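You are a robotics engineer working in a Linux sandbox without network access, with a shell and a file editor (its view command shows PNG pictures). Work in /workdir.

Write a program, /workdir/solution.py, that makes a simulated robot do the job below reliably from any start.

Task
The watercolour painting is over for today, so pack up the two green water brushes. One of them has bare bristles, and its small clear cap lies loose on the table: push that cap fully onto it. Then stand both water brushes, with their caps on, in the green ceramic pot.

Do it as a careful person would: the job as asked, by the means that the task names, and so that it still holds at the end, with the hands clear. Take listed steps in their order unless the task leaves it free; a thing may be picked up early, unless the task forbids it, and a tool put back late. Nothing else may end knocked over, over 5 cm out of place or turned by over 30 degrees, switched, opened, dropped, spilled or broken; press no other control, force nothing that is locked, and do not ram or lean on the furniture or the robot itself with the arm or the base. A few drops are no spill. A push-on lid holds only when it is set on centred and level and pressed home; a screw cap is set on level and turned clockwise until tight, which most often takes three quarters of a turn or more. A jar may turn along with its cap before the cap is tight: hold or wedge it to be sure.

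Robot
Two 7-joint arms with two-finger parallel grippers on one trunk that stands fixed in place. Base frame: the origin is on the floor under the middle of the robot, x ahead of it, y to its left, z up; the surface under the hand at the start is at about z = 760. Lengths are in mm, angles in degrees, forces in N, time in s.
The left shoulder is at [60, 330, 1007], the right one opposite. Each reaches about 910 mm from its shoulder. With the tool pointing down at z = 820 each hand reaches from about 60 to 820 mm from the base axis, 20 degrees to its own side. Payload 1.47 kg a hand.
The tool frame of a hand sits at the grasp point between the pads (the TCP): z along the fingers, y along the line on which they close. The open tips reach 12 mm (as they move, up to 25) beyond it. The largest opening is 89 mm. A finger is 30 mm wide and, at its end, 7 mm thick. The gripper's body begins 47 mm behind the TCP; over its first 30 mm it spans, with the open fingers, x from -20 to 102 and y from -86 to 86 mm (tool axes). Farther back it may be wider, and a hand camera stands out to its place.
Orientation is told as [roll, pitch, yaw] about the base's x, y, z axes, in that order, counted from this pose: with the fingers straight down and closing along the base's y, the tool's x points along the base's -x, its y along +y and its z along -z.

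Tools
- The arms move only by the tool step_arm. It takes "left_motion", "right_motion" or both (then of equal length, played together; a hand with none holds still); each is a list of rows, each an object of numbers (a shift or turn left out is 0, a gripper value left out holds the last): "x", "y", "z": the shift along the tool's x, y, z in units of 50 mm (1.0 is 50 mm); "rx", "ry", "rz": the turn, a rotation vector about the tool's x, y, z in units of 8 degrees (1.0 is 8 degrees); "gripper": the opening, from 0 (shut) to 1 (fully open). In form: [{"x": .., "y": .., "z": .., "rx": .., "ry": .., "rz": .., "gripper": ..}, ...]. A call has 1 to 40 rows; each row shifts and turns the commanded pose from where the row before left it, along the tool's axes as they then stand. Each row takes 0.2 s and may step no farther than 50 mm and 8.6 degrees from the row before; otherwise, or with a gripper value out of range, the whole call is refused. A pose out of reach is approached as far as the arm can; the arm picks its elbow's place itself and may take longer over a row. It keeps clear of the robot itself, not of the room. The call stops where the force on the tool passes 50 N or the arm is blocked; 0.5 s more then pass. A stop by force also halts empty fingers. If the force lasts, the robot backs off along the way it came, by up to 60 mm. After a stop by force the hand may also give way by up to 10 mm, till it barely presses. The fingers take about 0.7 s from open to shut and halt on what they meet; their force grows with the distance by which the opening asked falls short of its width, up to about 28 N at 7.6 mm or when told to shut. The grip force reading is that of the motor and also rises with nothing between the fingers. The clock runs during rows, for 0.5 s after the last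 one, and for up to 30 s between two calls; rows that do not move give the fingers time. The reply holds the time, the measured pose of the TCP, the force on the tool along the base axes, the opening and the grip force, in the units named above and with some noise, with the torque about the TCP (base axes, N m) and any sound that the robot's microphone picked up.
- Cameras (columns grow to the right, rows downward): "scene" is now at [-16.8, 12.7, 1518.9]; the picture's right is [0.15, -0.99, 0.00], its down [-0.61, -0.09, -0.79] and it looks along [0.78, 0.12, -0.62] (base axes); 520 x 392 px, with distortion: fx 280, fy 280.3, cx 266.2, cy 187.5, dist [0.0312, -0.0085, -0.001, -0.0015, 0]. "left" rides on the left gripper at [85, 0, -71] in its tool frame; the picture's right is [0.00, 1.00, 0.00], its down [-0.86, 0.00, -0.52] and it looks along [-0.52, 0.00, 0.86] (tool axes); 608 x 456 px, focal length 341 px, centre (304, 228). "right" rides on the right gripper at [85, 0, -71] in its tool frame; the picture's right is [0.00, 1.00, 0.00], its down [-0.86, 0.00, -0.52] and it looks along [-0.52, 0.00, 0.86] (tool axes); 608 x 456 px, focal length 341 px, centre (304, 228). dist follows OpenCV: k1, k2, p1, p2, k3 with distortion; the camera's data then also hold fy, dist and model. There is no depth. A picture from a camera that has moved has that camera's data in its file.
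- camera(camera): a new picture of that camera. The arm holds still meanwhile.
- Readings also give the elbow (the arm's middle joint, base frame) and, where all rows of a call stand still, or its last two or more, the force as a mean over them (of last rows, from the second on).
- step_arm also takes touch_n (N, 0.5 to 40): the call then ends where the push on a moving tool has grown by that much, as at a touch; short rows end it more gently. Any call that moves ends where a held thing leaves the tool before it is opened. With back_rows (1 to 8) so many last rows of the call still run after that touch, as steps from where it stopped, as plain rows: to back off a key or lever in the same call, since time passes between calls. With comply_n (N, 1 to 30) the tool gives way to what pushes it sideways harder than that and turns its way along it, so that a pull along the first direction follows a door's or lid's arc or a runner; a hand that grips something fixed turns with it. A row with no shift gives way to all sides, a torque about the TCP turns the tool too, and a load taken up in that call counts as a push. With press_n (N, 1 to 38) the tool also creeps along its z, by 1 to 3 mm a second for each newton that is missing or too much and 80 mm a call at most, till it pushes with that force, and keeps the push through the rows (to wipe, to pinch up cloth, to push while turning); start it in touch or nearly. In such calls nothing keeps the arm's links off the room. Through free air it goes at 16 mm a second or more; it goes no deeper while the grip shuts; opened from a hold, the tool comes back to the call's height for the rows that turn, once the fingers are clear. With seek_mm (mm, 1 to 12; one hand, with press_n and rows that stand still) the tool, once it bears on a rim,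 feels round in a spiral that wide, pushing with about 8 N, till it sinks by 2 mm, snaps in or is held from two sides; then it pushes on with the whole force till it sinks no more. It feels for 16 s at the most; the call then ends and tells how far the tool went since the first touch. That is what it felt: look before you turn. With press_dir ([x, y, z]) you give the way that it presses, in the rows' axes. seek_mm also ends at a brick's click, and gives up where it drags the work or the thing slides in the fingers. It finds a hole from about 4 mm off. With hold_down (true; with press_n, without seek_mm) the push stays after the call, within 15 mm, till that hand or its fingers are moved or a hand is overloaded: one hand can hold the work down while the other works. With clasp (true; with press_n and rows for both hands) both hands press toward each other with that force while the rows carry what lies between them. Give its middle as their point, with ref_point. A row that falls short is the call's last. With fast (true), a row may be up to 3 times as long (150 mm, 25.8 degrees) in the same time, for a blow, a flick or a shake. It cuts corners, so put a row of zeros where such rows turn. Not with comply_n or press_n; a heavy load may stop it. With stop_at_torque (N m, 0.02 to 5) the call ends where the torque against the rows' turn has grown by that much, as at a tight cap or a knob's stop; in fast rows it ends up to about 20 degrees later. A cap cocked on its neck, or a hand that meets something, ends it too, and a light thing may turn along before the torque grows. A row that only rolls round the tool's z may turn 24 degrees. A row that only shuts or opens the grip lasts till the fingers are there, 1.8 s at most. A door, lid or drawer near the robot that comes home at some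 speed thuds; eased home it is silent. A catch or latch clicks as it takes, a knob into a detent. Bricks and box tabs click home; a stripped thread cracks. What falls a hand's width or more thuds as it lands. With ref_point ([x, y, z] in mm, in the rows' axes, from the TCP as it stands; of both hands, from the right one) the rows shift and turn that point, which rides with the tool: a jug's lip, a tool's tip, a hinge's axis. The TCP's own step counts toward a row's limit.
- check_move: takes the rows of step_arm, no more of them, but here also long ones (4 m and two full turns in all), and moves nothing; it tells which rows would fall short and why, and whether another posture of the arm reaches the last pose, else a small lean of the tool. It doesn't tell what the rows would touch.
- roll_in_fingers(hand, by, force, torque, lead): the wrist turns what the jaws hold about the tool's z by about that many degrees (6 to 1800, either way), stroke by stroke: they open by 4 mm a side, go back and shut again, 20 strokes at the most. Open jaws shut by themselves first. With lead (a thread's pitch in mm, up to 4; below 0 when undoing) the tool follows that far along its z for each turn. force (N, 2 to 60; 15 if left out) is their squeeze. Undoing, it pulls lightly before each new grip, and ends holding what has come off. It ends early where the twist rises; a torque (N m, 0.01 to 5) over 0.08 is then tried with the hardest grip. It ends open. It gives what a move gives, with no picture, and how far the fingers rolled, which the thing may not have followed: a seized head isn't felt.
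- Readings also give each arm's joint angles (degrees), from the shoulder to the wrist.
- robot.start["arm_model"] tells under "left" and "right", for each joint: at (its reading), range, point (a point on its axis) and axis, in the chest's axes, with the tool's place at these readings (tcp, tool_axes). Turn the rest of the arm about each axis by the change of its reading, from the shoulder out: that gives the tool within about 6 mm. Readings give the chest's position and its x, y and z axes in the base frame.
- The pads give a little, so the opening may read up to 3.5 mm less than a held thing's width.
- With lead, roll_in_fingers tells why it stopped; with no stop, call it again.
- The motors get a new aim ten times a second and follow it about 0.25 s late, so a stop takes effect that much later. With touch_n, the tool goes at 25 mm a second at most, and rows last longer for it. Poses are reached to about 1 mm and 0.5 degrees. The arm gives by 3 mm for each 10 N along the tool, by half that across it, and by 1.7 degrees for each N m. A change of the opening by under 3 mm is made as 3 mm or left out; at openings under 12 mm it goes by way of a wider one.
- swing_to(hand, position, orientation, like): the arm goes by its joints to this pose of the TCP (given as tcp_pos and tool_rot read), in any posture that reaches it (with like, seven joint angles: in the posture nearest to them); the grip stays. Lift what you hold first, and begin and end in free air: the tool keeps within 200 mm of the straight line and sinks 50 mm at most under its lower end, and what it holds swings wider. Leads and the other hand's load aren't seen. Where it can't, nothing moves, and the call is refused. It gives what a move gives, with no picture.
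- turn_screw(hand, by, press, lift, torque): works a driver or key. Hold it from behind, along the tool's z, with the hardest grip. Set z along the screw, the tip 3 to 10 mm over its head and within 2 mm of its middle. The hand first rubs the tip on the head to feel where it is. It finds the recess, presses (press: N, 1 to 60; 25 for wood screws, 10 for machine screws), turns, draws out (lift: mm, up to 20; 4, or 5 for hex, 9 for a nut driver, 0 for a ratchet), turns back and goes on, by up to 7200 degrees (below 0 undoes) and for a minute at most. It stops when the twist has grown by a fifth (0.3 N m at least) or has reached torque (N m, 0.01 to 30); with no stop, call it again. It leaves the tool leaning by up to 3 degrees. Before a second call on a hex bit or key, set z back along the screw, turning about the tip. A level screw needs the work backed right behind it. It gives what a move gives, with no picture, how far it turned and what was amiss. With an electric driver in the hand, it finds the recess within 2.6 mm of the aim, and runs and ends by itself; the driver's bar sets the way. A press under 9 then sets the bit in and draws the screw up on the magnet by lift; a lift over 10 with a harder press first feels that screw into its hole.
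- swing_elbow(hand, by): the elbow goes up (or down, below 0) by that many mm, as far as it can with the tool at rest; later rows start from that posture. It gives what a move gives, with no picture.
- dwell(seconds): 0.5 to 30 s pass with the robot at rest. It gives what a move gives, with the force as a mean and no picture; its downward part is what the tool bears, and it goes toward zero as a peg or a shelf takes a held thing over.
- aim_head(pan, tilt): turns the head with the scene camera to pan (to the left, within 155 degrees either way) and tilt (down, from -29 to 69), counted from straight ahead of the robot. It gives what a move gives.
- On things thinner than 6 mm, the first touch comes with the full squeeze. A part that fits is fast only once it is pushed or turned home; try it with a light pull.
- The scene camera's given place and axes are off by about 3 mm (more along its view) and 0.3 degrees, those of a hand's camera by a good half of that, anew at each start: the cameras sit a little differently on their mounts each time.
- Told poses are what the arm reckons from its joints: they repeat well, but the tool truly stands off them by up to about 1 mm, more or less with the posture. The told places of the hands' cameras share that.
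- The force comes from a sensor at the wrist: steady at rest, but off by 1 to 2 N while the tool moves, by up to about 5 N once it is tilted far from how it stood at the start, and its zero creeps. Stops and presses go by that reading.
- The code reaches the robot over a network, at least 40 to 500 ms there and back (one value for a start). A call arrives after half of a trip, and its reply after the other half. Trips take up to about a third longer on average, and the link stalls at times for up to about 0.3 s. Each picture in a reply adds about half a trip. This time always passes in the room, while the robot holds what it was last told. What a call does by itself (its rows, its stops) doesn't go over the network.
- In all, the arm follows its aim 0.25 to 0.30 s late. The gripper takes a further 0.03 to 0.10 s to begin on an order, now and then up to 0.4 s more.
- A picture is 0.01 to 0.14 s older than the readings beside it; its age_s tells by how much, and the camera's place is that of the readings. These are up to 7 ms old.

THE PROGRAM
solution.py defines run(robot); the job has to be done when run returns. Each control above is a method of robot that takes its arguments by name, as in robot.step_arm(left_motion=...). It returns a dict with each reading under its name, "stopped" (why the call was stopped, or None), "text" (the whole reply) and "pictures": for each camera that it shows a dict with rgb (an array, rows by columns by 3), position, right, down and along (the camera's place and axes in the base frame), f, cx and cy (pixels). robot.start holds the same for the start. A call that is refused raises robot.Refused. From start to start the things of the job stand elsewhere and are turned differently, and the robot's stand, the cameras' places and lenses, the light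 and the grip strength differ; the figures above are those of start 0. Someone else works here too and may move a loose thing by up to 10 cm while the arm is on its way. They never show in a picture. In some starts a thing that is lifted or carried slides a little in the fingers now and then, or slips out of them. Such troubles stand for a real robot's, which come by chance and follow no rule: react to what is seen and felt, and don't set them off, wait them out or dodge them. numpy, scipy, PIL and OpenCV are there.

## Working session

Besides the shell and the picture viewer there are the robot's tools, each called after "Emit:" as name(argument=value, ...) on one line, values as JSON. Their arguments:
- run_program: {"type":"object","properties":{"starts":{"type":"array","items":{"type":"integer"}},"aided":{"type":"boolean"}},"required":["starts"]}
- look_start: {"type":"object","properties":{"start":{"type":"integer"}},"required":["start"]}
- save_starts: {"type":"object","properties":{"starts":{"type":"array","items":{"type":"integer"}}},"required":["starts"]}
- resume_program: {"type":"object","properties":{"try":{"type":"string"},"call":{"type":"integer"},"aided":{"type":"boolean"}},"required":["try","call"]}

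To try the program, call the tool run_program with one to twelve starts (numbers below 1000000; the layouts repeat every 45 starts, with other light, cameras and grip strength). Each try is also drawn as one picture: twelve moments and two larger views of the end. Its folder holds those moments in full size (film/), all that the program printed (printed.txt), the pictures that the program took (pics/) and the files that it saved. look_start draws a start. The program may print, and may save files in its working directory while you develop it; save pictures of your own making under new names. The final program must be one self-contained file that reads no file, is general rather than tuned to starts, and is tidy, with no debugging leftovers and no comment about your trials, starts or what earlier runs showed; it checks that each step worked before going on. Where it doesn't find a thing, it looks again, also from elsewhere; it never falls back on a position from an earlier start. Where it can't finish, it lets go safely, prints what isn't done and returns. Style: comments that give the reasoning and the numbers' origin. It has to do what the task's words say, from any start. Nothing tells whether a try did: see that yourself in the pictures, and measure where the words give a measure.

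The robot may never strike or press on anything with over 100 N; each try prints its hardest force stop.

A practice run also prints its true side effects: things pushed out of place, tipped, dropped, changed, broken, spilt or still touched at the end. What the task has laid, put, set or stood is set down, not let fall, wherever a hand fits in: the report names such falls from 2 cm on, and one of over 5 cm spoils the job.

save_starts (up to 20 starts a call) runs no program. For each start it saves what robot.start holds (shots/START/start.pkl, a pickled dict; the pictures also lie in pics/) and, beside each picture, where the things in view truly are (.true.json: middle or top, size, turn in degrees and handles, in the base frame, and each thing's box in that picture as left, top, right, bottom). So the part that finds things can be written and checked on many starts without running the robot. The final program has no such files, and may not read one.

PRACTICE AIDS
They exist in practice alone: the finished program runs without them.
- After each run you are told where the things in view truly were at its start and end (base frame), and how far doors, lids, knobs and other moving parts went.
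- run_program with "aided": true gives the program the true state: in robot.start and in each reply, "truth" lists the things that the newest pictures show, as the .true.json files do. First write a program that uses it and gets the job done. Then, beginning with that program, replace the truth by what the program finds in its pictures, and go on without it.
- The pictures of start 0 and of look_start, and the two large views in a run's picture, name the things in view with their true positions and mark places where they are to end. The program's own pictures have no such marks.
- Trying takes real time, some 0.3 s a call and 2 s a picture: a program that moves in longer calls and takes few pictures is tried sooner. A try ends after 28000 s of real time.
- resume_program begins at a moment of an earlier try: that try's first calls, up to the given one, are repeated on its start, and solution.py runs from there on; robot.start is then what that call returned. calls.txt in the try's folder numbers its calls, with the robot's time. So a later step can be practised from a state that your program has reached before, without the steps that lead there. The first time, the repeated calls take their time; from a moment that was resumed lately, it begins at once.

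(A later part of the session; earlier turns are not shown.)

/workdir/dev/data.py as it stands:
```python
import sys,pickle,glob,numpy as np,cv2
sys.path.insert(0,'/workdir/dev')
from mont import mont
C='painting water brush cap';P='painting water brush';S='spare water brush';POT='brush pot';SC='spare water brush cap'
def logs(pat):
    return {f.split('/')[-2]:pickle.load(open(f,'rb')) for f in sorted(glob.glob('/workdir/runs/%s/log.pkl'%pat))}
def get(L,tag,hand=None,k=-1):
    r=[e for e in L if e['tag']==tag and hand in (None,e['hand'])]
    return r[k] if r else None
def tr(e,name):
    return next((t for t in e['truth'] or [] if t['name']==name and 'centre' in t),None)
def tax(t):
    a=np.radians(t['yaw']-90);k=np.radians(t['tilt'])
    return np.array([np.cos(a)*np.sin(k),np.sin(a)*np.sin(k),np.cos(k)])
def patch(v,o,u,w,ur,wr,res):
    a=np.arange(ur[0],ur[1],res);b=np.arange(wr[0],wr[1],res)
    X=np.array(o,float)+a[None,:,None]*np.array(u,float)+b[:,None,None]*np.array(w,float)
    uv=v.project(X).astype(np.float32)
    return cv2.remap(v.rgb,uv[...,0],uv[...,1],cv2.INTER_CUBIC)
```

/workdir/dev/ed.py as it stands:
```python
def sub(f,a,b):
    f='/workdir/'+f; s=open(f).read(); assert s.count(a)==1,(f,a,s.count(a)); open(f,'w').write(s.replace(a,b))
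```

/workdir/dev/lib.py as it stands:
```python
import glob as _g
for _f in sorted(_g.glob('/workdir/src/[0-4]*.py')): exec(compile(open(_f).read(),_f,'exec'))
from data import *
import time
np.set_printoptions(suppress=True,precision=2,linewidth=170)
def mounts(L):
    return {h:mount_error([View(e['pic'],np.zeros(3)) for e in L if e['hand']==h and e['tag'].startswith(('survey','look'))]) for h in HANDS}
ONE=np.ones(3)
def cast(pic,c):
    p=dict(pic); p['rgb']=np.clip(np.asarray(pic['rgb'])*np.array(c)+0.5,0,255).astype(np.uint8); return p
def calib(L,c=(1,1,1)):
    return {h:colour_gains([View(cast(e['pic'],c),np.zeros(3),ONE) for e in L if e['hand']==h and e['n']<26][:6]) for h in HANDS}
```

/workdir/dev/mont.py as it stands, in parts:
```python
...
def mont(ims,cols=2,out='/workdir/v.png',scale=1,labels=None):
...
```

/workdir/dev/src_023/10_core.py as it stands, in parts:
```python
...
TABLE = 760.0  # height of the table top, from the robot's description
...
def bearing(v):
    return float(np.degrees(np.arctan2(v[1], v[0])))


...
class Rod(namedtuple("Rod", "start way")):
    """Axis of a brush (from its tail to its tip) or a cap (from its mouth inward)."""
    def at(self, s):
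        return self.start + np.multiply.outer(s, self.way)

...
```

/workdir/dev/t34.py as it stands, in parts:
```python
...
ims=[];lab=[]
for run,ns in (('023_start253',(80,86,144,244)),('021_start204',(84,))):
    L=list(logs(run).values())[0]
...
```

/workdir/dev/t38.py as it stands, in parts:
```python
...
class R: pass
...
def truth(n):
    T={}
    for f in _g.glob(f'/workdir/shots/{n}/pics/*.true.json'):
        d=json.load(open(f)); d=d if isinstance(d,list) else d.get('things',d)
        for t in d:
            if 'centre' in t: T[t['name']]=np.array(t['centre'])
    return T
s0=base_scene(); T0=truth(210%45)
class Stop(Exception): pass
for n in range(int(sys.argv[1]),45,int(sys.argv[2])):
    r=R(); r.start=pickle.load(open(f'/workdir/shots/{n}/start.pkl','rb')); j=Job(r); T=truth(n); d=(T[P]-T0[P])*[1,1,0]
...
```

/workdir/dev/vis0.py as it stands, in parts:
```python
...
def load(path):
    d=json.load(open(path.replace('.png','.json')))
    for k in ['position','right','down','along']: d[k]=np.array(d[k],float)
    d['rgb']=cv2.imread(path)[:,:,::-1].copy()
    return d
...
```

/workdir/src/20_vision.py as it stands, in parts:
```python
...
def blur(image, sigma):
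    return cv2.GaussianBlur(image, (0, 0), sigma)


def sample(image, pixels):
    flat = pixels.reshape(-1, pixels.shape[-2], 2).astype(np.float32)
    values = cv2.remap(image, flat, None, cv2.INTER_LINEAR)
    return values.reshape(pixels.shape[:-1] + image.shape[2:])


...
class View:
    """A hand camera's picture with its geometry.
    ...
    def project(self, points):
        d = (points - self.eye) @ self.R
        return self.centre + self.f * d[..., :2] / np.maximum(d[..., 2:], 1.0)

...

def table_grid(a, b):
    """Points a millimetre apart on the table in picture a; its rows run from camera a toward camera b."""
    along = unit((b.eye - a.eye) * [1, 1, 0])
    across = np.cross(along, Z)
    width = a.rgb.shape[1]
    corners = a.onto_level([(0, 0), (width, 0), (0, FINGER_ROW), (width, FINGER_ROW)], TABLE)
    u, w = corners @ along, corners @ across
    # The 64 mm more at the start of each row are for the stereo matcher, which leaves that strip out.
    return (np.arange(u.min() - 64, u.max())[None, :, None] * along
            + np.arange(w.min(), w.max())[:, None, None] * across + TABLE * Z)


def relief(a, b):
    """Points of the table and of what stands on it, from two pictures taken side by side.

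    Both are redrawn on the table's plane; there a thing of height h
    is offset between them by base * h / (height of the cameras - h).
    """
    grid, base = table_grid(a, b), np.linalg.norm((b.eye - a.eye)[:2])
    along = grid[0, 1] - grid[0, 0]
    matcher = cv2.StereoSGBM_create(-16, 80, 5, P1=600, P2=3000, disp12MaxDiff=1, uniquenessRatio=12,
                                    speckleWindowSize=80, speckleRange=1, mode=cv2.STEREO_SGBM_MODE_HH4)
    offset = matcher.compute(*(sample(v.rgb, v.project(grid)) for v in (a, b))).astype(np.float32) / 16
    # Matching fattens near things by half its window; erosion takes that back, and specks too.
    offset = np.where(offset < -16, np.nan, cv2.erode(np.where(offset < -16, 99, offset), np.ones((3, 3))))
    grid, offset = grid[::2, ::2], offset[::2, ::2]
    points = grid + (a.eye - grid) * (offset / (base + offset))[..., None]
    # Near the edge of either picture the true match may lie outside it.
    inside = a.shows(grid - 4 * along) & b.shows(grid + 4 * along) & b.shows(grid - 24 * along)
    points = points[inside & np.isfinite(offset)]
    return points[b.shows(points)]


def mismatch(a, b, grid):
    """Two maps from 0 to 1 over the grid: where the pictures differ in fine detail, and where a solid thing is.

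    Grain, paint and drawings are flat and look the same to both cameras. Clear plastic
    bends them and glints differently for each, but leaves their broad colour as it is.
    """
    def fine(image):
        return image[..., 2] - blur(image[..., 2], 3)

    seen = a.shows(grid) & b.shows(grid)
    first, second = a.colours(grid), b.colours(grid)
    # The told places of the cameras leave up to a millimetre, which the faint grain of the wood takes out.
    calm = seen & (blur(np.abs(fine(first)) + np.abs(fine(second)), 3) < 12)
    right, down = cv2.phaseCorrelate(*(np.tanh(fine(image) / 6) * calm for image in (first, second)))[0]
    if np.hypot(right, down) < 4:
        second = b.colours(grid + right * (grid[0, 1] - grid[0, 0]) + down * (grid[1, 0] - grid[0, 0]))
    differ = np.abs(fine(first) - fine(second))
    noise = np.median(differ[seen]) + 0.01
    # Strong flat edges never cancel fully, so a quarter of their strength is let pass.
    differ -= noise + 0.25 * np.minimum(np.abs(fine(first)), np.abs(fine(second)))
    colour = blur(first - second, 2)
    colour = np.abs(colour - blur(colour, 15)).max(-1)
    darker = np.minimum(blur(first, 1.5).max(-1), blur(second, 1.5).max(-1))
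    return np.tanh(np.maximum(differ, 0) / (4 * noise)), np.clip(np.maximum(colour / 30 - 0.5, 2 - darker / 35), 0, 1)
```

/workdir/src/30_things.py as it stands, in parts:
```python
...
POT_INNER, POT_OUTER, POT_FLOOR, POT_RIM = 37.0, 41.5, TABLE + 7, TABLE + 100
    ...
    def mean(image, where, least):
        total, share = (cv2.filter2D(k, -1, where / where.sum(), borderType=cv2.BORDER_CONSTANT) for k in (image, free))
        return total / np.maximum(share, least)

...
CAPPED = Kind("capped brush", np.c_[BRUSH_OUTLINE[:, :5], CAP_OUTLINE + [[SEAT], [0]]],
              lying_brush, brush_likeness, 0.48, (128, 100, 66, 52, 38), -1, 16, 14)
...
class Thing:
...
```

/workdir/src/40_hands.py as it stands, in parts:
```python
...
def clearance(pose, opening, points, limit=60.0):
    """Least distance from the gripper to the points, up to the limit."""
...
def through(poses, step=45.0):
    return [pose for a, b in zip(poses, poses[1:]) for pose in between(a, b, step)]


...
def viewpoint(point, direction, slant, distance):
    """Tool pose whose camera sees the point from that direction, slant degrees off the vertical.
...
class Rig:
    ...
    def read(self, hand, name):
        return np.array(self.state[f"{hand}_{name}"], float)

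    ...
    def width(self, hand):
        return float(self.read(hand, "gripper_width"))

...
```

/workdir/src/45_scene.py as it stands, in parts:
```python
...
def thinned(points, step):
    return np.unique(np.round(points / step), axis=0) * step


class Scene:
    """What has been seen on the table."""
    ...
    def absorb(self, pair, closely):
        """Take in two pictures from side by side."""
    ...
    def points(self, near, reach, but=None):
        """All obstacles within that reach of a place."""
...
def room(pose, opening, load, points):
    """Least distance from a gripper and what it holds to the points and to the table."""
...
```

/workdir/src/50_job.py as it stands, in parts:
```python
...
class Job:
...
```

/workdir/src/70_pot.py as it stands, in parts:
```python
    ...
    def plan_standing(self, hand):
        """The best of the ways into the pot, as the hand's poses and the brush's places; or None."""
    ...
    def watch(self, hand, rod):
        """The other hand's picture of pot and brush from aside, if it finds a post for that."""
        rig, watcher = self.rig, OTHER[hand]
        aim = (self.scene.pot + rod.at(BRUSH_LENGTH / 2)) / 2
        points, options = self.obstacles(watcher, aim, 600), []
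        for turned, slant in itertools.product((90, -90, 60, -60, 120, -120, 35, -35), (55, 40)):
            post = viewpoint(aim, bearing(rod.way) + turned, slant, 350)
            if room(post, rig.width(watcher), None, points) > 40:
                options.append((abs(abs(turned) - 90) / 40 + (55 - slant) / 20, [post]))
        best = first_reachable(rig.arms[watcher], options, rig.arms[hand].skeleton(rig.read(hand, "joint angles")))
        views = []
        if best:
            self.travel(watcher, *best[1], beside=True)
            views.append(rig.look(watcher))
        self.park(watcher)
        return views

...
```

```bash
sort -n /tmp/a.txt /tmp/b.txt
```

```text
0 [544.  60.] l c0.9 n9 dir-120 lean12 wait[ 447. -108.  828.] st0.5 gap16 post49 cpu14 | l c2.0 n9 dir-60 lean20 wait[657. -96. 828.] st1.9 gap7 post-48 cpu14
1 [452. -49.] l c2.5 n9 dir0 lean20 wait[646. -37. 828.] st1.4 gap11 post-76 cpu36 | l c3.5 n9 dir-30 lean20 wait[ 608. -162.  828.] st3.0 gap7 post-77 cpu11
2 [560.  11.] l c3.1 n8 dir-90 lean20 wait[ 548. -184.  896.] st1.2 gap6 post[] cpu41 | l c6.0 n3 dir-45 lean20 wait[ 589.   24. 1005.] st1.4 gap8 post-89 cpu14
3 [391. 206.] l c0.9 n9 dir-105 lean12 wait[341.  18. 828.] st0.8 gap16 post49 cpu14 | l c1.9 n9 dir-45 lean12 wait[547.  91. 825.] st1.1 gap16 post-107 cpu11
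4 [514. 195.] l c0.9 n9 dir-120 lean12 wait[417.  27. 828.] st0.3 gap16 post49 cpu14 | l c1.9 n9 dir-60 lean12 wait[635.  43. 825.] st0.8 gap16 post-76 cpu13
5 [ 566. -180.] l c4.1 n3 dir-120 lean12 wait[ 558. -193. 1011.] st0.7 gap16 post-88 cpu40 | l c5.6 n3 dir-75 lean12 wait[ 596. -180. 1008.] st0.9 gap16 post-120 cpu18
6 [451. 119.] l c0.8 n9 dir-105 lean12 wait[401. -69. 828.] st0.6 gap16 post49 cpu12 | l c2.0 n9 dir-45 lean12 wait[607.   4. 825.] st1.3 gap13 post-48 cpu11
7 [332. 180.] l c1.4 n9 dir-75 lean12 wait[391.  -6. 826.] st0.6 gap15 post-76 cpu11 | l c4.4 n8 dir-60 lean12 wait[453.  28. 893.] st1.0 gap10 post-76 cpu9
8 [468. 126.] l c1.0 n9 dir-120 lean12 wait[371. -42. 828.] st0.4 gap16 post49 cpu12 | l c2.0 n9 dir-30 lean12 wait[649.  55. 825.] st1.9 gap16 post-76 cpu11
9 [278. 157.] l c1.8 n9 dir-90 lean12 wait[287. -38. 826.] st0.6 gap15 post-76 cpu11 | l c4.0 n9 dir-90 lean12 wait[307. -35. 825.] st0.5 gap7 post-76 cpu9
10 [496. 199.] l c0.6 n9 dir-75 lean12 wait[546.  11. 828.] st1.0 gap15 post-49 cpu16 | l c2.2 n9 dir-120 lean20 wait[383.  43. 828.] st0.3 gap11 post48 cpu14
11 [549.  51.] l c1.4 n9 dir-135 lean12 wait[403. -78. 828.] st0.4 gap16 post72 cpu18 | l c3.5 n8 dir-90 lean20 wait[ 569. -141.  896.] st0.9 gap12 post-48 cpu18
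12 [429. 124.] l c1.4 n9 dir-60 lean12 wait[545. -34. 826.] st0.9 gap15 post-76 cpu10 | l c4.5 n9 dir-105 lean12 wait[360. -56. 828.] st0.7 gap7 post48 cpu9
13 [585. -58.] l c3.4 n9 dir45 lean20 wait[714.  88. 828.] st0.5 gap11 post-107 cpu45 | l c7.1 n3 dir15 lean20 wait[ 599.  -75. 1006.] st1.2 gap6 post-89 cpu17
14 [345. 256.] l c1.4 n9 dir-75 lean12 wait[404.  70. 826.] st0.4 gap15 post-76 cpu15 | l c2.1 n9 dir-45 lean12 wait[501. 141. 825.] st1.2 gap13 post-76 cpu12
15 [396. 114.] l c0.9 n9 dir-105 lean12 wait[346. -74. 828.] st0.8 gap16 post49 cpu13 | l c3.3 n9 dir-90 lean12 wait[425. -78. 825.] st0.5 gap10 post-76 cpu10
16 [638. 156.] l c0.8 n9 dir-90 lean12 wait[638. -38. 828.] st0.7 gap16 post[] cpu17 | l c3.9 n8 dir-135 lean12 wait[482.  41. 893.] st1.1 gap16 post48 cpu20
17 [600.  53.] l c2.3 n8 dir-120 lean12 wait[ 503. -115.  896.] st0.5 gap16 post[] cpu29 | l c4.3 n8 dir-150 lean12 wait[419. -18. 893.] st0.9 gap14 post76 cpu23
18 [421. -63.] l c2.4 n9 dir45 lean12 wait[559.  75. 828.] st0.6 gap16 post-76 cpu13 | l c2.8 n9 dir-15 lean20 wait[ 601. -132.  828.] st1.9 gap12 post-77 cpu11
19 [345. 250.] l c1.4 n9 dir-75 lean12 wait[404.  64. 826.] st0.4 gap15 post-76 cpu11 | l c2.5 n9 dir-45 lean20 wait[502. 135. 825.] st1.1 gap10 post-76 cpu9
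20 [510. 170.] l c0.7 n9 dir-105 lean12 wait[460. -18. 828.] st0.5 gap16 post[] cpu13 | l c2.0 n9 dir-45 lean12 wait[666.  55. 825.] st1.1 gap16 post-48 cpu11
21 [ 520. -218.] l c4.7 n8 dir-135 lean12 wait[ 384. -358.  894.] st1.0 gap0 post50 cpu16 | r c6.6 n9 dir-45 lean20 wait[ 677. -333.  825.] st0.6 gap5 post106 cpu9
22 [328. 218.] l c1.4 n9 dir-75 lean12 wait[387.  32. 826.] st0.5 gap15 post-76 cpu11 | l c4.6 n8 dir-60 lean20 wait[449.  66. 893.] st0.8 gap7 post-76 cpu9
23 [409.  98.] l c0.9 n9 dir-105 lean12 wait[359. -90. 828.] st0.8 gap16 post49 cpu12 | l c3.2 n9 dir-90 lean12 wait[438. -94. 825.] st0.5 gap10 post-76 cpu9
24 [369. 240.] l c1.0 n9 dir-105 lean12 wait[319.  52. 828.] st0.8 gap16 post49 cpu14 | l c2.0 n9 dir-60 lean12 wait[490.  88. 825.] st0.6 gap16 post-76 cpu11
25 [397. 435.] l c1.7 n9 dir-75 lean12 wait[456. 249. 826.] st0.2 gap15 post-28 cpu13 | l c2.3 n9 dir-45 lean12 wait[553. 320. 825.] st0.5 gap13 post-27 cpu9
26 [501. 140.] l c0.7 n9 dir-105 lean12 wait[451. -48. 828.] st0.6 gap16 post49 cpu12 | l c1.9 n9 dir-45 lean12 wait[657.  25. 825.] st1.2 gap16 post-48 cpu10
27 [565. 437.] l c1.0 n9 dir-90 lean12 wait[565. 242. 828.] st0.4 gap16 post[] cpu12 | l c2.5 n9 dir-135 lean12 wait[409. 322. 825.] st1.4 gap16 post48 cpu13
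28 [621.  93.] l c1.5 n9 dir-90 lean20 wait[ 621. -102.  828.] st1.0 gap10 post[] cpu21 | l c4.6 n8 dir-120 lean20 wait[508. -63. 896.] st0.5 gap9 post[] cpu12
29 [422. 258.] l c0.7 n9 dir-90 lean12 wait[422.  64. 828.] st0.9 gap16 post[] cpu13 | l c1.9 n9 dir-45 lean12 wait[578. 143. 825.] st0.8 gap16 post-48 cpu9
30 [516.  -5.] l c2.5 n9 dir15 lean12 wait[701.  57. 828.] st1.3 gap16 post-76 cpu27 | l c3.1 n9 dir0 lean20 wait[708. -25. 828.] st1.7 gap10 post-77 cpu10
31 [357. 122.] l c1.6 n9 dir-90 lean12 wait[366. -72. 826.] st0.5 gap15 post-76 cpu11 | l c3.2 n9 dir-75 lean12 wait[435. -56. 825.] st0.7 gap10 post-76 cpu8
32 [462. 210.] l c0.8 n9 dir-105 lean12 wait[412.  22. 828.] st0.5 gap16 post49 cpu15 | l c1.8 n9 dir-60 lean12 wait[583.  58. 825.] st0.7 gap16 post-76 cpu12
33 [554.  41.] l c1.8 n9 dir-90 lean12 wait[ 574. -154.  828.] st0.9 gap13 post[] cpu22 | l c2.5 n9 dir-165 lean12 wait[361.  19. 825.] st1.1 gap16 post76 cpu13
34 [495. 280.] l c0.8 n9 dir-105 lean12 wait[445.  92. 828.] st0.4 gap16 post[] cpu13 | l c1.8 n9 dir-60 lean12 wait[616. 128. 825.] st0.5 gap16 post-76 cpu10
35 [392. 326.] l c1.5 n9 dir-75 lean12 wait[451. 140. 826.] st0.3 gap15 post-49 cpu12 | l c2.1 n9 dir-45 lean12 wait[548. 211. 825.] st0.6 gap13 post-76 cpu9
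36 [407. -63.] l c4.9 n3 dir-165 lean12 wait[ 392.  -55. 1011.] st0.5 gap16 post88 cpu15 | l c6.4 n3 dir-135 lean20 wait[ 415.  -83. 1006.] st0.5 gap7 post89 cpu9
38 [380.   0.] l c1.4 n9 dir-60 lean12 wait[ 485. -164.  826.] st1.4 gap14 post-106 cpu11 | l c3.2 n9 dir15 lean20 wait[560.  69. 828.] st1.4 gap9 post-76 cpu9
```

```bash
cd /workdir/dev; kill -- -$(cat /tmp/bash_jobs.1000/97f586015c17/pid) 2>/dev/null; python3 - <<'E'
from ed import sub
sub('src/70_pot.py','''        for turned, slant in itertools.product((90, -90, 60, -60, 120, -120, 35, -35), (55, 40)):
            post = viewpoint(aim, bearing(rod.way) + turned, slant, 350)
            if room(post, rig.width(watcher), None, points) > 40:
                options.append((abs(abs(turned) - 90) / 40 + (55 - slant) / 20, [post]))
''','''        for turned, slant, distance in itertools.product(range(0, 360, 15), (55, 40, -40, -55), (350, 440)):
            post = viewpoint(aim, bearing(rod.way) + turned, slant, distance)
            end_on = abs(turned % 180 - 90)
            if end_on <= 60 and room(post, rig.width(watcher), None, points) > 40:
                options.append((end_on / 40 + (55 - abs(slant)) / 20 + (distance - 350) / 150, [post]))
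''')
sub('dev/t38.py','for n in range(int(sys.argv[1]),45,int(sys.argv[2])):','for n in map(int,sys.argv[1:]):')
E
(python3 t38.py 2 16 17 20 27 37 > /tmp/a.txt 2>&1 &  python3 t38.py 28 29 33 34 40 44 21 > /tmp/b.txt 2>&1; wait); sort -n /tmp/a.txt /tmp/b.txt
```

```text
2 [560.  11.] l c3.1 n8 dir-90 lean20 wait[ 548. -184.  896.] st1.2 gap6 post-79 cpu35 | l c6.0 n3 dir-45 lean20 wait[ 589.   24. 1005.] st1.4 gap8 post-74 cpu13
16 [638. 156.] l c0.8 n9 dir-90 lean12 wait[638. -38. 828.] st0.7 gap16 post-25 cpu17 | l c3.9 n8 dir-135 lean12 wait[482.  41. 893.] st1.1 gap16 post48 cpu21
17 [600.  53.] l c2.3 n8 dir-120 lean12 wait[ 503. -115.  896.] st0.5 gap16 post37 cpu30 | l c4.3 n8 dir-150 lean12 wait[419. -18. 893.] st0.9 gap14 post76 cpu23
20 [510. 170.] l c0.7 n9 dir-105 lean12 wait[460. -18. 828.] st0.5 gap16 post38 cpu12 | l c2.0 n9 dir-45 lean12 wait[666.  55. 825.] st1.1 gap16 post-62 cpu11
21 [ 520. -218.] l c4.7 n8 dir-135 lean12 wait[ 384. -358.  894.] st1.0 gap0 post50 cpu17 | r c6.6 n9 dir-45 lean20 wait[ 677. -333.  825.] st0.6 gap5 post106 cpu9
27 [565. 437.] l c1.0 n9 dir-90 lean12 wait[565. 242. 828.] st0.4 gap16 post-25 cpu12 | l c2.5 n9 dir-135 lean12 wait[409. 322. 825.] st1.4 gap16 post48 cpu15
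28 [621.  93.] l c1.5 n9 dir-90 lean20 wait[ 621. -102.  828.] st1.0 gap10 post-65 cpu20 | l c4.6 n8 dir-120 lean20 wait[508. -63. 896.] st0.5 gap9 post37 cpu13
29 [422. 258.] l c0.7 n9 dir-90 lean12 wait[422.  64. 828.] st0.9 gap16 post-51 cpu12 | l c1.9 n9 dir-45 lean12 wait[578. 143. 825.] st0.8 gap16 post-91 cpu10
33 [554.  41.] l c1.8 n9 dir-90 lean12 wait[ 574. -154.  828.] st0.9 gap13 post-64 cpu21 | l c2.5 n9 dir-165 lean12 wait[361.  19. 825.] st1.1 gap16 post76 cpu13
34 [495. 280.] l c0.8 n9 dir-105 lean12 wait[445.  92. 828.] st0.4 gap16 post37 cpu14 | l c1.8 n9 dir-60 lean12 wait[616. 128. 825.] st0.5 gap16 post-76 cpu12
37 [371. 472.] l c1.8 n9 dir-75 lean12 wait[430. 286. 826.] st0.2 gap15 post-25 cpu12 | l c2.4 n9 dir-45 lean12 wait[527. 357. 825.] st0.4 gap13 post-35 cpu9
40 [435. 373.] l c1.0 n9 dir-105 lean12 wait[385. 185. 828.] st0.6 gap16 post37 cpu12 | l c1.9 n9 dir-60 lean12 wait[556. 221. 825.] st0.4 gap16 post-62 cpu10
44 [517. 239.] l c0.7 n9 dir-105 lean12 wait[467.  51. 828.] st0.4 gap16 post37 cpu13 | l c1.8 n9 dir-60 lean12 wait[638.  87. 825.] st0.7 gap16 post-76 cpu10
```

```bash
cd /workdir/dev; cat > t39.py <<'E'
import sys; sys.argv=sys.argv[:1]
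exec(open('t38.py').read())
n=21; r=R(); r.start=pickle.load(open(f'/workdir/shots/{n}/start.pkl','rb')); j=Job(r); T=truth(n); d=(T[P]-T0[P])*[1,1,0]
sc=j.scene; sc.clutter=s0.clutter+d; sc.wood=s0.wood+d; sc.pot=np.r_[T[POT][:2],POT_RIM]
j.held['left']=Thing(CAPPED,Rod(np.array([128,0,18.]),-X)); j.rig.state['left_tcp_pos']=np.array([520,0,900.])
c,poses,places=j.plan_standing('left'); pts=sc.points(sc.pot,380)
for p in through(poses,25): print(p.p.round(),round(clearance(p,24,pts,30)),end=' ; ')
print(); tall=sc.clutter[sc.clutter[:,2]>TABLE+60]; print(thinned(tall,30))
print({k:v.round() for k,v in T.items()})
E
python3 t39.py
```

```text
[ 399. -343.  894.] 14 ; [ 414. -328.  894.] 5 ; [ 429. -313.  894.] 0 ; [ 433. -309.  907.] 0 ; [ 437. -305.  921.] 0 ; [ 441. -301.  935.] 1 ; [ 448. -294.  942.] 1 ; [ 454. -288.  950.] 10 ; [ 461. -281.  958.] 17 ; [ 471. -271.  961.] 18 ; [ 482. -260.  963.] 23 ; [ 491. -251.  956.] 19 ; [ 499. -243.  949.] 19 ; [ 505. -237.  931.] 10 ; [ 512. -230.  913.] 11 ; [ 512. -230.  895.] 10 ; [ 517. -209.  899.] 10 ; [ 522. -187.  903.] 11 ; 
[[ 330. -510.  810.]
 [ 330. -510.  840.]
 [ 330. -510.  870.]
 [ 330. -510.  900.]
 [ 330. -510.  930.]
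 [ 330. -480.  810.]
 [ 330. -480.  840.]
 [ 330. -480.  870.]
 [ 330. -480.  900.]
 [ 330. -480.  930.]
 [ 330. -450.  840.]
 [ 330. -450.  870.]
 [ 330. -450.  900.]
 [ 330. -450.  930.]
 [ 330. -420.  810.]
 [ 330. -420.  840.]
 [ 330. -420.  870.]
 [ 330. -420.  900.]
 [ 330. -420.  930.]
 [ 330. -390.  840.]
 [ 330. -390.  870.]
 [ 330. -390.  900.]
 [ 330. -390.  930.]
 [ 330.   60.  810.]
 [ 330.   60.  840.]
 [ 330.   60.  870.]
 [ 330.   60.  900.]
 [ 330.   60.  930.]
 [ 330.  210.  810.]
 [ 330.  210.  840.]
 [ 330.  210.  870.]
 [ 330.  210.  900.]
 [ 360. -540.  840.]
 [ 360. -540.  870.]
 [ 360. -510.  810.]
 [ 360. -510.  840.]
 [ 360. -510.  870.]
 [ 360. -510.  900.]
 [ 360. -510.  930.]
 [ 360. -480.  810.]
 [ 360. -480.  840.]
 [ 360. -480.  870.]
 [ 360. -480.  900.]
 [ 360. -480.  930.]
 [ 360. -450.  810.]
 [ 360. -450.  840.]
 [ 360. -450.  870.]
 [ 360. -450.  900.]
 [ 360. -450.  930.]
 [ 360. -420.  810.]
 [ 360. -420.  840.]
 [ 360. -420.  870.]
 [ 360. -420.  900.]
 [ 360. -420.  930.]
 [ 360. -390.  840.]
 [ 360. -390.  870.]
 [ 360. -390.  900.]
 [ 360. -390.  930.]
 [ 360.   60.  810.]
 [ 360.   60.  840.]
 [ 360.   60.  870.]
 [ 360.   60.  900.]
 [ 390. -540.  840.]
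 [ 390. -540.  870.]
 [ 390. -270.  810.]
 [ 390. -270.  840.]
 [ 390. -270.  870.]
 [ 390. -270.  900.]
 [ 390. -240.  810.]
 [ 390. -240.  840.]
 [ 390. -240.  870.]
 [ 390. -240.  900.]
 [ 390. -240.  930.]
 [ 390. -210.  840.]
 [ 390. -210.  870.]
 [ 390. -210.  900.]
 [ 420. -540.  840.]
 [ 420. -540.  870.]
 [ 420. -300.  810.]
 [ 420. -300.  840.]
 [ 420. -300.  870.]
 [ 420. -300.  900.]
 [ 420. -270.  810.]
 [ 420. -270.  840.]
 [ 420. -270.  870.]
 [ 420. -270.  900.]
 [ 420. -240.  840.]
 [ 420. -240.  870.]
 [ 420. -240.  900.]
 [ 420. -240.  930.]
 [ 420. -210.  810.]
 [ 420. -210.  840.]
 [ 420. -210.  870.]
 [ 420. -210.  900.]
 [ 420. -210.  930.]
 [ 450. -240.  840.]
 [ 450. -240.  870.]
 [ 450. -240.  900.]
 [ 450. -240.  930.]
 [ 450. -210.  810.]
 [ 450. -210.  840.]
 [ 450. -210.  870.]
 [ 450. -210.  900.]
 [ 480. -300.  840.]
 [ 480. -300.  870.]
 [ 480. -300.  900.]
 [ 480. -300.  930.]
 [ 480. -240.  840.]
 [ 480. -240.  870.]
 [ 480. -240.  900.]
 [ 480. -240.  930.]
 [ 480. -180.  810.]
 [ 480. -180.  840.]
 [ 510. -300.  840.]
 [ 510. -300.  870.]
 [ 510. -300.  900.]
 [ 510. -300.  930.]
 [ 510. -210.  810.]
 [ 510. -210.  840.]
 [ 510. -210.  870.]
 [ 510. -180.  810.]
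 [ 600.  -30.  840.]
 [ 600.  -30.  870.]
 [ 660. -480.  810.]
 [ 660. -480.  840.]
 [ 660. -480.  870.]
 [ 660. -480.  900.]
 [ 660. -480.  930.]
 [ 660. -450.  810.]
 [ 660. -450.  840.]
 [ 660. -450.  870.]
 [ 660. -450.  900.]
 [ 660. -450.  930.]
 [ 690. -480.  810.]
 [ 690. -480.  840.]
 [ 690. -480.  870.]
 [ 690. -480.  900.]
 [ 690. -480.  930.]
 [ 690. -450.  810.]
 [ 690. -450.  840.]
 [ 690. -450.  870.]
 [ 690. -450.  900.]
 [ 690. -450.  930.]
 [ 690.  210.  810.]
 [ 690.  210.  840.]
 [ 720. -480.  840.]
 [ 720. -480.  870.]
 [ 720. -480.  900.]
 [ 720. -480.  930.]
 [ 720. -450.  840.]
 [ 720. -450.  870.]
 [ 720. -450.  900.]
 [ 720. -450.  930.]
 [ 720.  210.  810.]
 [ 750.  210.  810.]
 [ 750.  240.  810.]
 [ 870. -420.  840.]
 [ 870. -390.  810.]
 [ 870. -390.  840.]
 [ 870. -360.  840.]
 [ 870.  150.  840.]
 [ 870.  180.  810.]
 [ 870.  180.  840.]
 [ 870.  180.  870.]
 [ 870.  210.  840.]
 [ 900. -420.  840.]
 [ 900. -360.  840.]
 [ 900.  150.  810.]
 [ 900.  150.  840.]
 [ 900.  150.  870.]
 [ 900.  180.  810.]
 [ 900.  180.  840.]
 [ 900.  180.  870.]
 [ 900.  210.  810.]
 [ 900.  210.  840.]
 [ 930. -420.  810.]
 [ 930. -420.  840.]
 [ 930. -390.  810.]
 [ 930. -390.  840.]
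 [ 930. -360.  840.]
 [ 930. -360.  870.]]
{'painting water brush': array([ 702., -232.,  768.]), 'spare water brush': array([755., 147., 768.]), 'brush pot': array([ 520., -218.,  810.]), 'quarter sheet of kitchen paper': array([ 775., -395.,  760.]), 'spare water brush cap': array([696., 135., 771.]), 'black gesso jar lid': array([719., 220., 814.]), 'white art board': array([ 710., -550.,  761.]), 'black gesso jar': array([719., 220., 789.]), 'stamped watercolour card': array([717., -58., 760.]), 'upper clip handle': array([762., 185., 770.]), 'wide letter clip': array([765., 181., 764.]), 'black disc magnet': array([ 898., -272.,  770.]), 'rinse water jar': array([ 900., -385.,  807.])}
```

```bash
cd /workdir/dev; cat > t40.py <<'E'
from lib import *
ims=[];lab=[]
for run in sys.argv[1:]:
  for name,L in logs(run).items():
    s=Scene(); G=calib(L)
    for a,b in zip(L[:12:2],L[1:12:2]): s.absorb([View(e['pic'],L[13]['mounts'][e['hand']],G[e['hand']]) for e in (a,b)],False)
    H=np.zeros((270,440)); c=s.clutter; ij=np.c_[(1000-c[:,0])/3,(660-c[:,1])/3].round().astype(int); ok=(ij>=0).all(1)&(ij<H.shape).all(1)
    np.maximum.at(H,tuple(ij[ok].T),c[ok,2]-TABLE)
    im=cv2.applyColorMap(np.clip(H*1.6,0,255).astype(np.uint8),cv2.COLORMAP_JET); im[H==0]=0
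    w=s.wood; ij=np.c_[(1000-w[:,0])/3,(660-w[:,1])/3].round().astype(int); ok=(ij>=0).all(1)&(ij<H.shape).all(1); im[tuple(ij[ok].T)]|=90
    ims.append(im); lab.append(name)
mont(ims,4,labels=lab)
E
python3 t40.py '023*' '021*'
```

```text
(no output)
```

View /workdir/v.png

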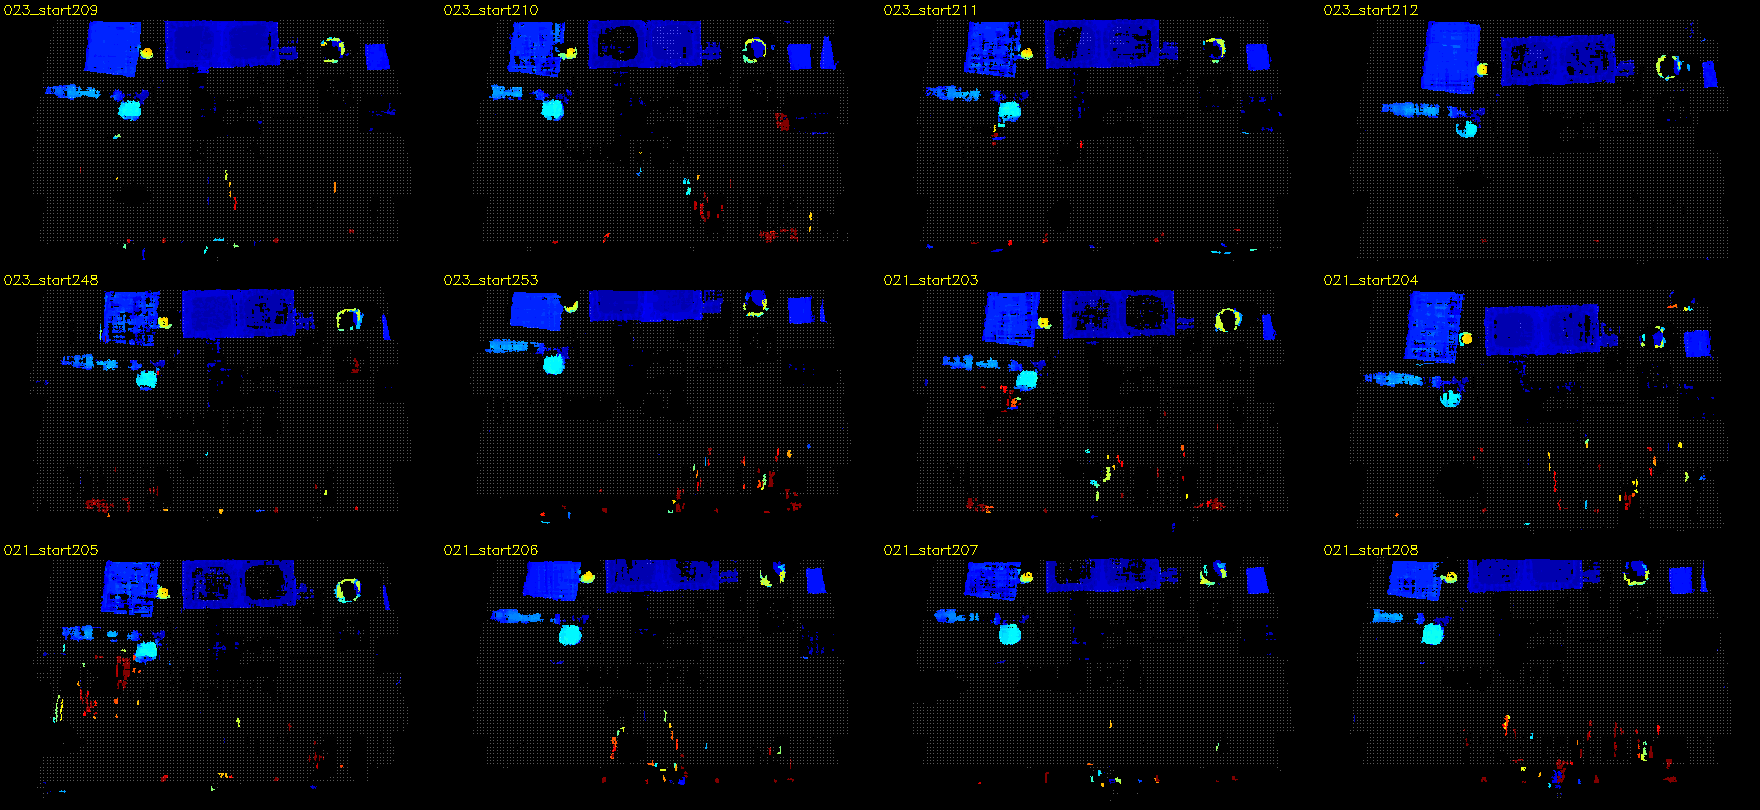

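```bash
cd /workdir/dev; cat > t41.py <<'E'
from lib import *
ims=[]
for run,k in (('023_start210',6),('021_start205',2),('021_start208',6)):
    L=list(logs(run).values())[0]; G=calib(L)
    a,b=[View(e['pic'],L[13]['mounts'][e['hand']],G[e['hand']]) for e in L[k:k+2]]
    grid=table_grid(a,b); A,B=(sample(v.rgb,v.project(grid)) for v in (a,b))
    m=cv2.StereoSGBM_create(-16, 80, 5, P1=600, P2=3000, disp12MaxDiff=1, uniquenessRatio=12,speckleWindowSize=80, speckleRange=1, mode=cv2.STEREO_SGBM_MODE_HH4)
    o=m.compute(A,B)/16
    ims+=[A[...,::-1].copy(),B[...,::-1].copy(),cv2.applyColorMap(np.clip((o+17)*3,0,255).astype(np.uint8),cv2.COLORMAP_JET)]
mont(ims,3,scale=0.65)
E
python3 t41.py
```

```text
(no output)
```

View /workdir/v.png

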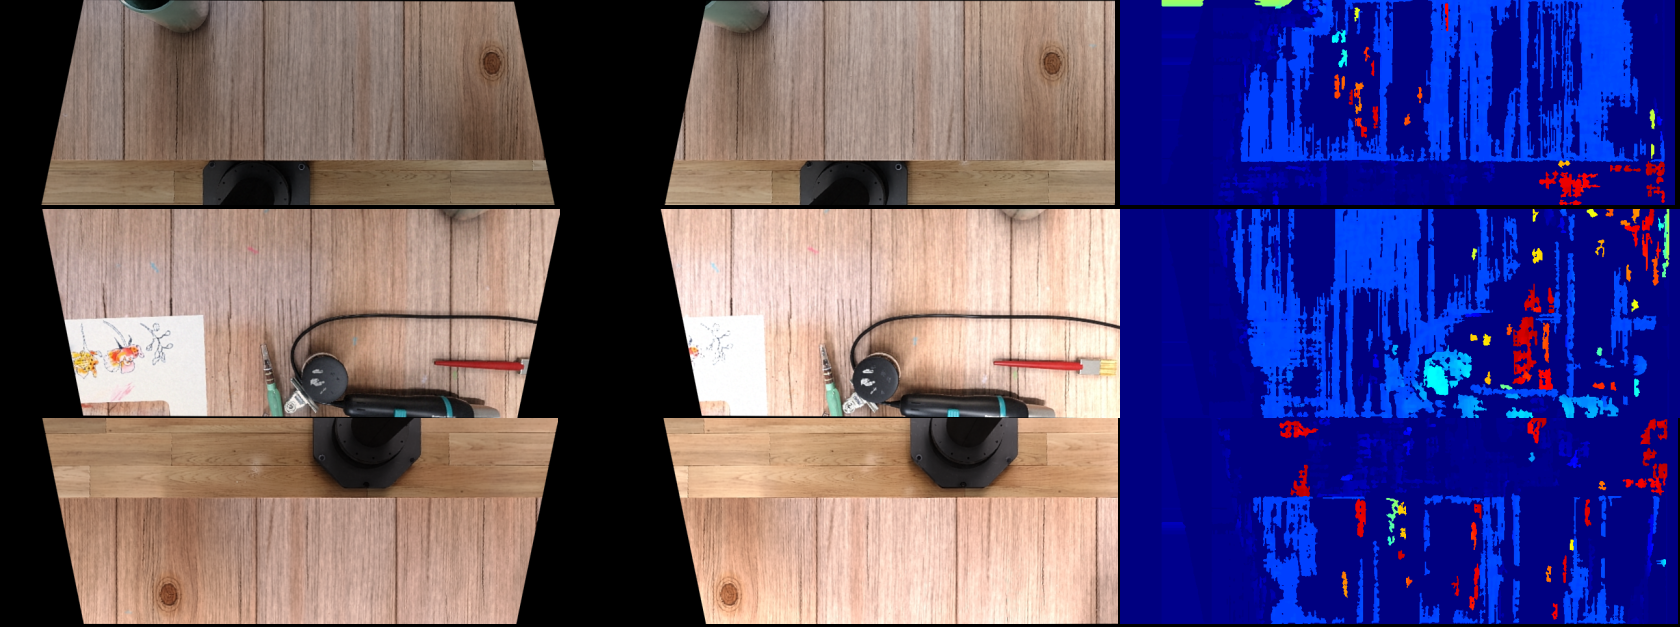

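```bash
cd /workdir/dev; python3 - <<'E'
from ed import sub
sub('src/20_vision.py','''    # The 64 mm more at the start of each row are for the stereo matcher, which leaves that strip out.
    return (np.arange(u.min() - 64, u.max())[None, :, None] * along''','''    # The 64 mm more at each end of a row are for the stereo matcher, which leaves those strips out.
    return (np.arange(u.min() - 64, u.max() + 64)[None, :, None] * along''')
sub('src/20_vision.py','''    grid, base = table_grid(a, b), np.linalg.norm((b.eye - a.eye)[:2])
    along = grid[0, 1] - grid[0, 0]
    matcher = cv2.StereoSGBM_create(-16, 80, 5, P1=600, P2=3000, disp12MaxDiff=1, uniquenessRatio=12,
                                    speckleWindowSize=80, speckleRange=1, mode=cv2.STEREO_SGBM_MODE_HH4)
    offset = matcher.compute(*(sample(v.rgb, v.project(grid)) for v in (a, b))).astype(np.float32) / 16
''','''    grid, base = table_grid(a, b), np.linalg.norm((b.eye - a.eye)[:2])
    along = grid[0, 1] - grid[0, 0]

    def evened(view):
        """Exposure and glare differ between the two, so each is scaled by its own local brightness."""
        image = view.rgb.astype(np.float32)
        image *= 150 / (blur(image.mean(-1, keepdims=True), 10)[..., None] + 25)
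        return sample(np.minimum(image, 255).astype(np.uint8), view.project(grid))

    # The range reaches down to the floor, or else the floor would be matched wrongly.
    matcher = cv2.StereoSGBM_create(-64, 128, 5, P1=600, P2=3000, disp12MaxDiff=1, uniquenessRatio=12,
                                    speckleWindowSize=80, speckleRange=1, mode=cv2.STEREO_SGBM_MODE_HH4)
    offset = matcher.compute(evened(a), evened(b)).astype(np.float32) / 16
''')
E
python3 t40.py '023*' '021*'
```

```text
(no output)
```

View /workdir/v.png

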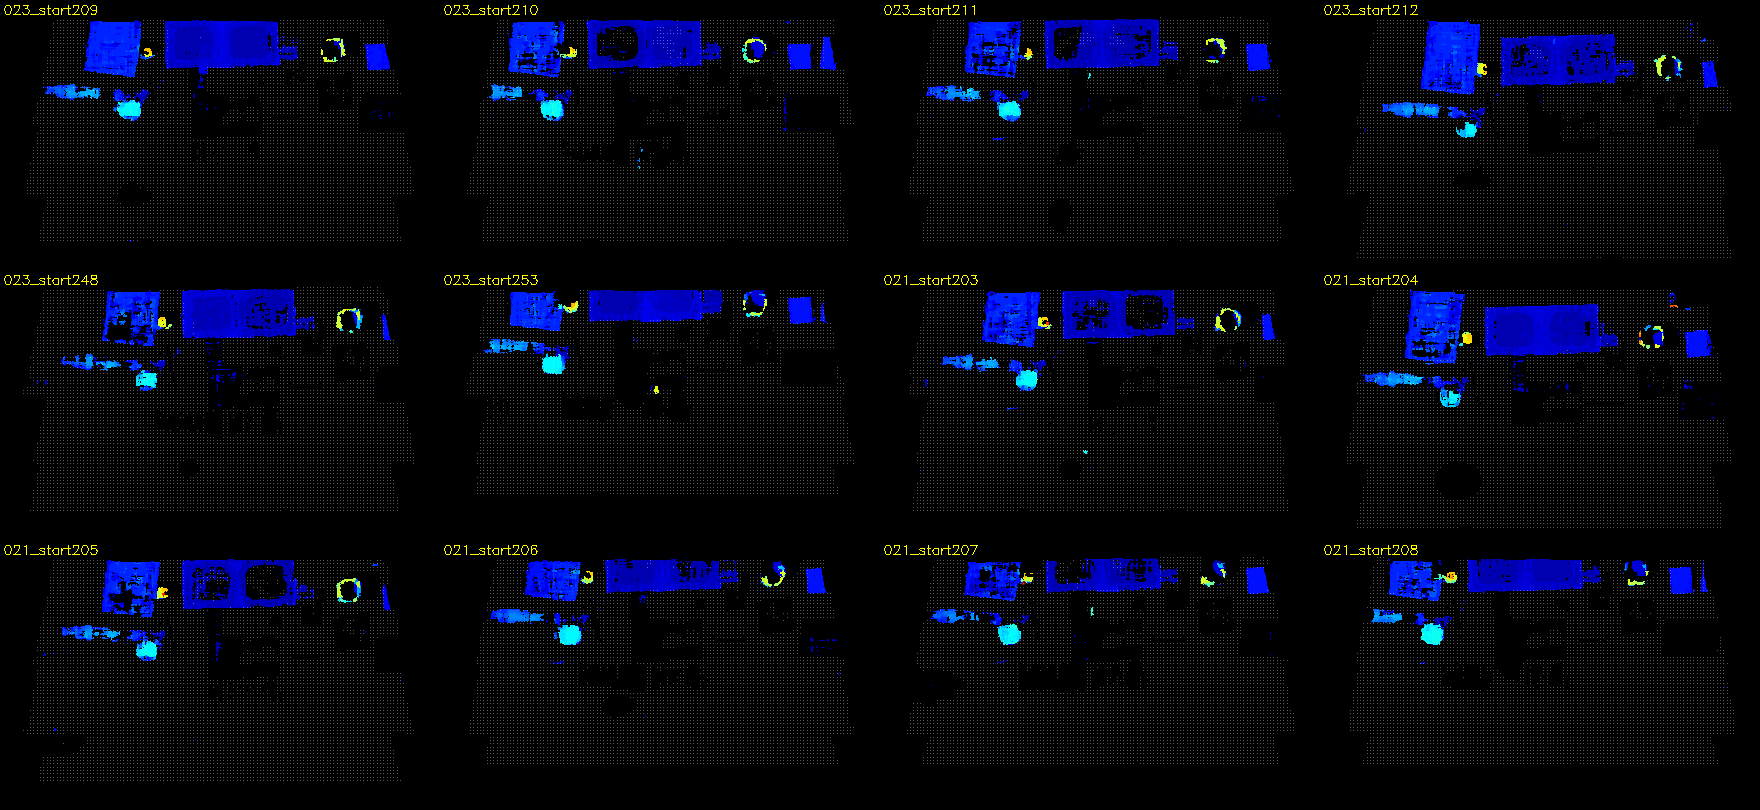

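```bash
cd /workdir/dev; grep -n "evened" ../src/20_vision.py | head -3; cat > t42.py <<'E'
from lib import *
new=relief
s=open('/workdir/dev/src_023/20_vision.py').read(); ns=dict(globals()); exec(s[s.index('def table_grid'):s.index('def mismatch')],ns); old=ns['relief']
ims=[];lab=[]
for run in ('023_start209','023_start211','023_start253','021_start205'):
    L=list(logs(run).values())[0]; G=calib(L)
    V=[[View(e['pic'],L[13]['mounts'][e['hand']],G[e['hand']]) for e in L[k:k+2]] for k in range(0,16,2)]
    cap=[Rod(*r) for k,r in L[16]['lying'] if k=='cap'][0].at(19)
    ims.append(patch(V[6][0],cap,-Y,-X,(-90,90),(-90,90),0.5)[...,::-1].copy()); lab.append(run)
    for f in (old,new):
        c=np.vstack([thinned(f(*p),3) for p in V]); c=c[c[:,2]>TABLE+7]
        H=np.zeros((60,60)); ij=((cap[:2]+90-c[:,:2])/3).round().astype(int); ok=(ij>=0).all(1)&(ij<60).all(1)
        np.maximum.at(H,tuple(ij[ok].T),c[ok,2]-TABLE)
        im=cv2.applyColorMap(np.clip(H*4,0,255).astype(np.uint8),cv2.COLORMAP_JET); im[H==0]=0
        ims.append(cv2.resize(im,None,fx=6,fy=6,interpolation=cv2.INTER_NEAREST)); lab.append('old' if f is old else 'new')
mont(ims,6,labels=lab,scale=0.8)
E
python3 t42.py
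```

```text
155:    def evened(view):
164:    offset = matcher.compute(evened(a), evened(b)).astype(np.float32) / 16
```

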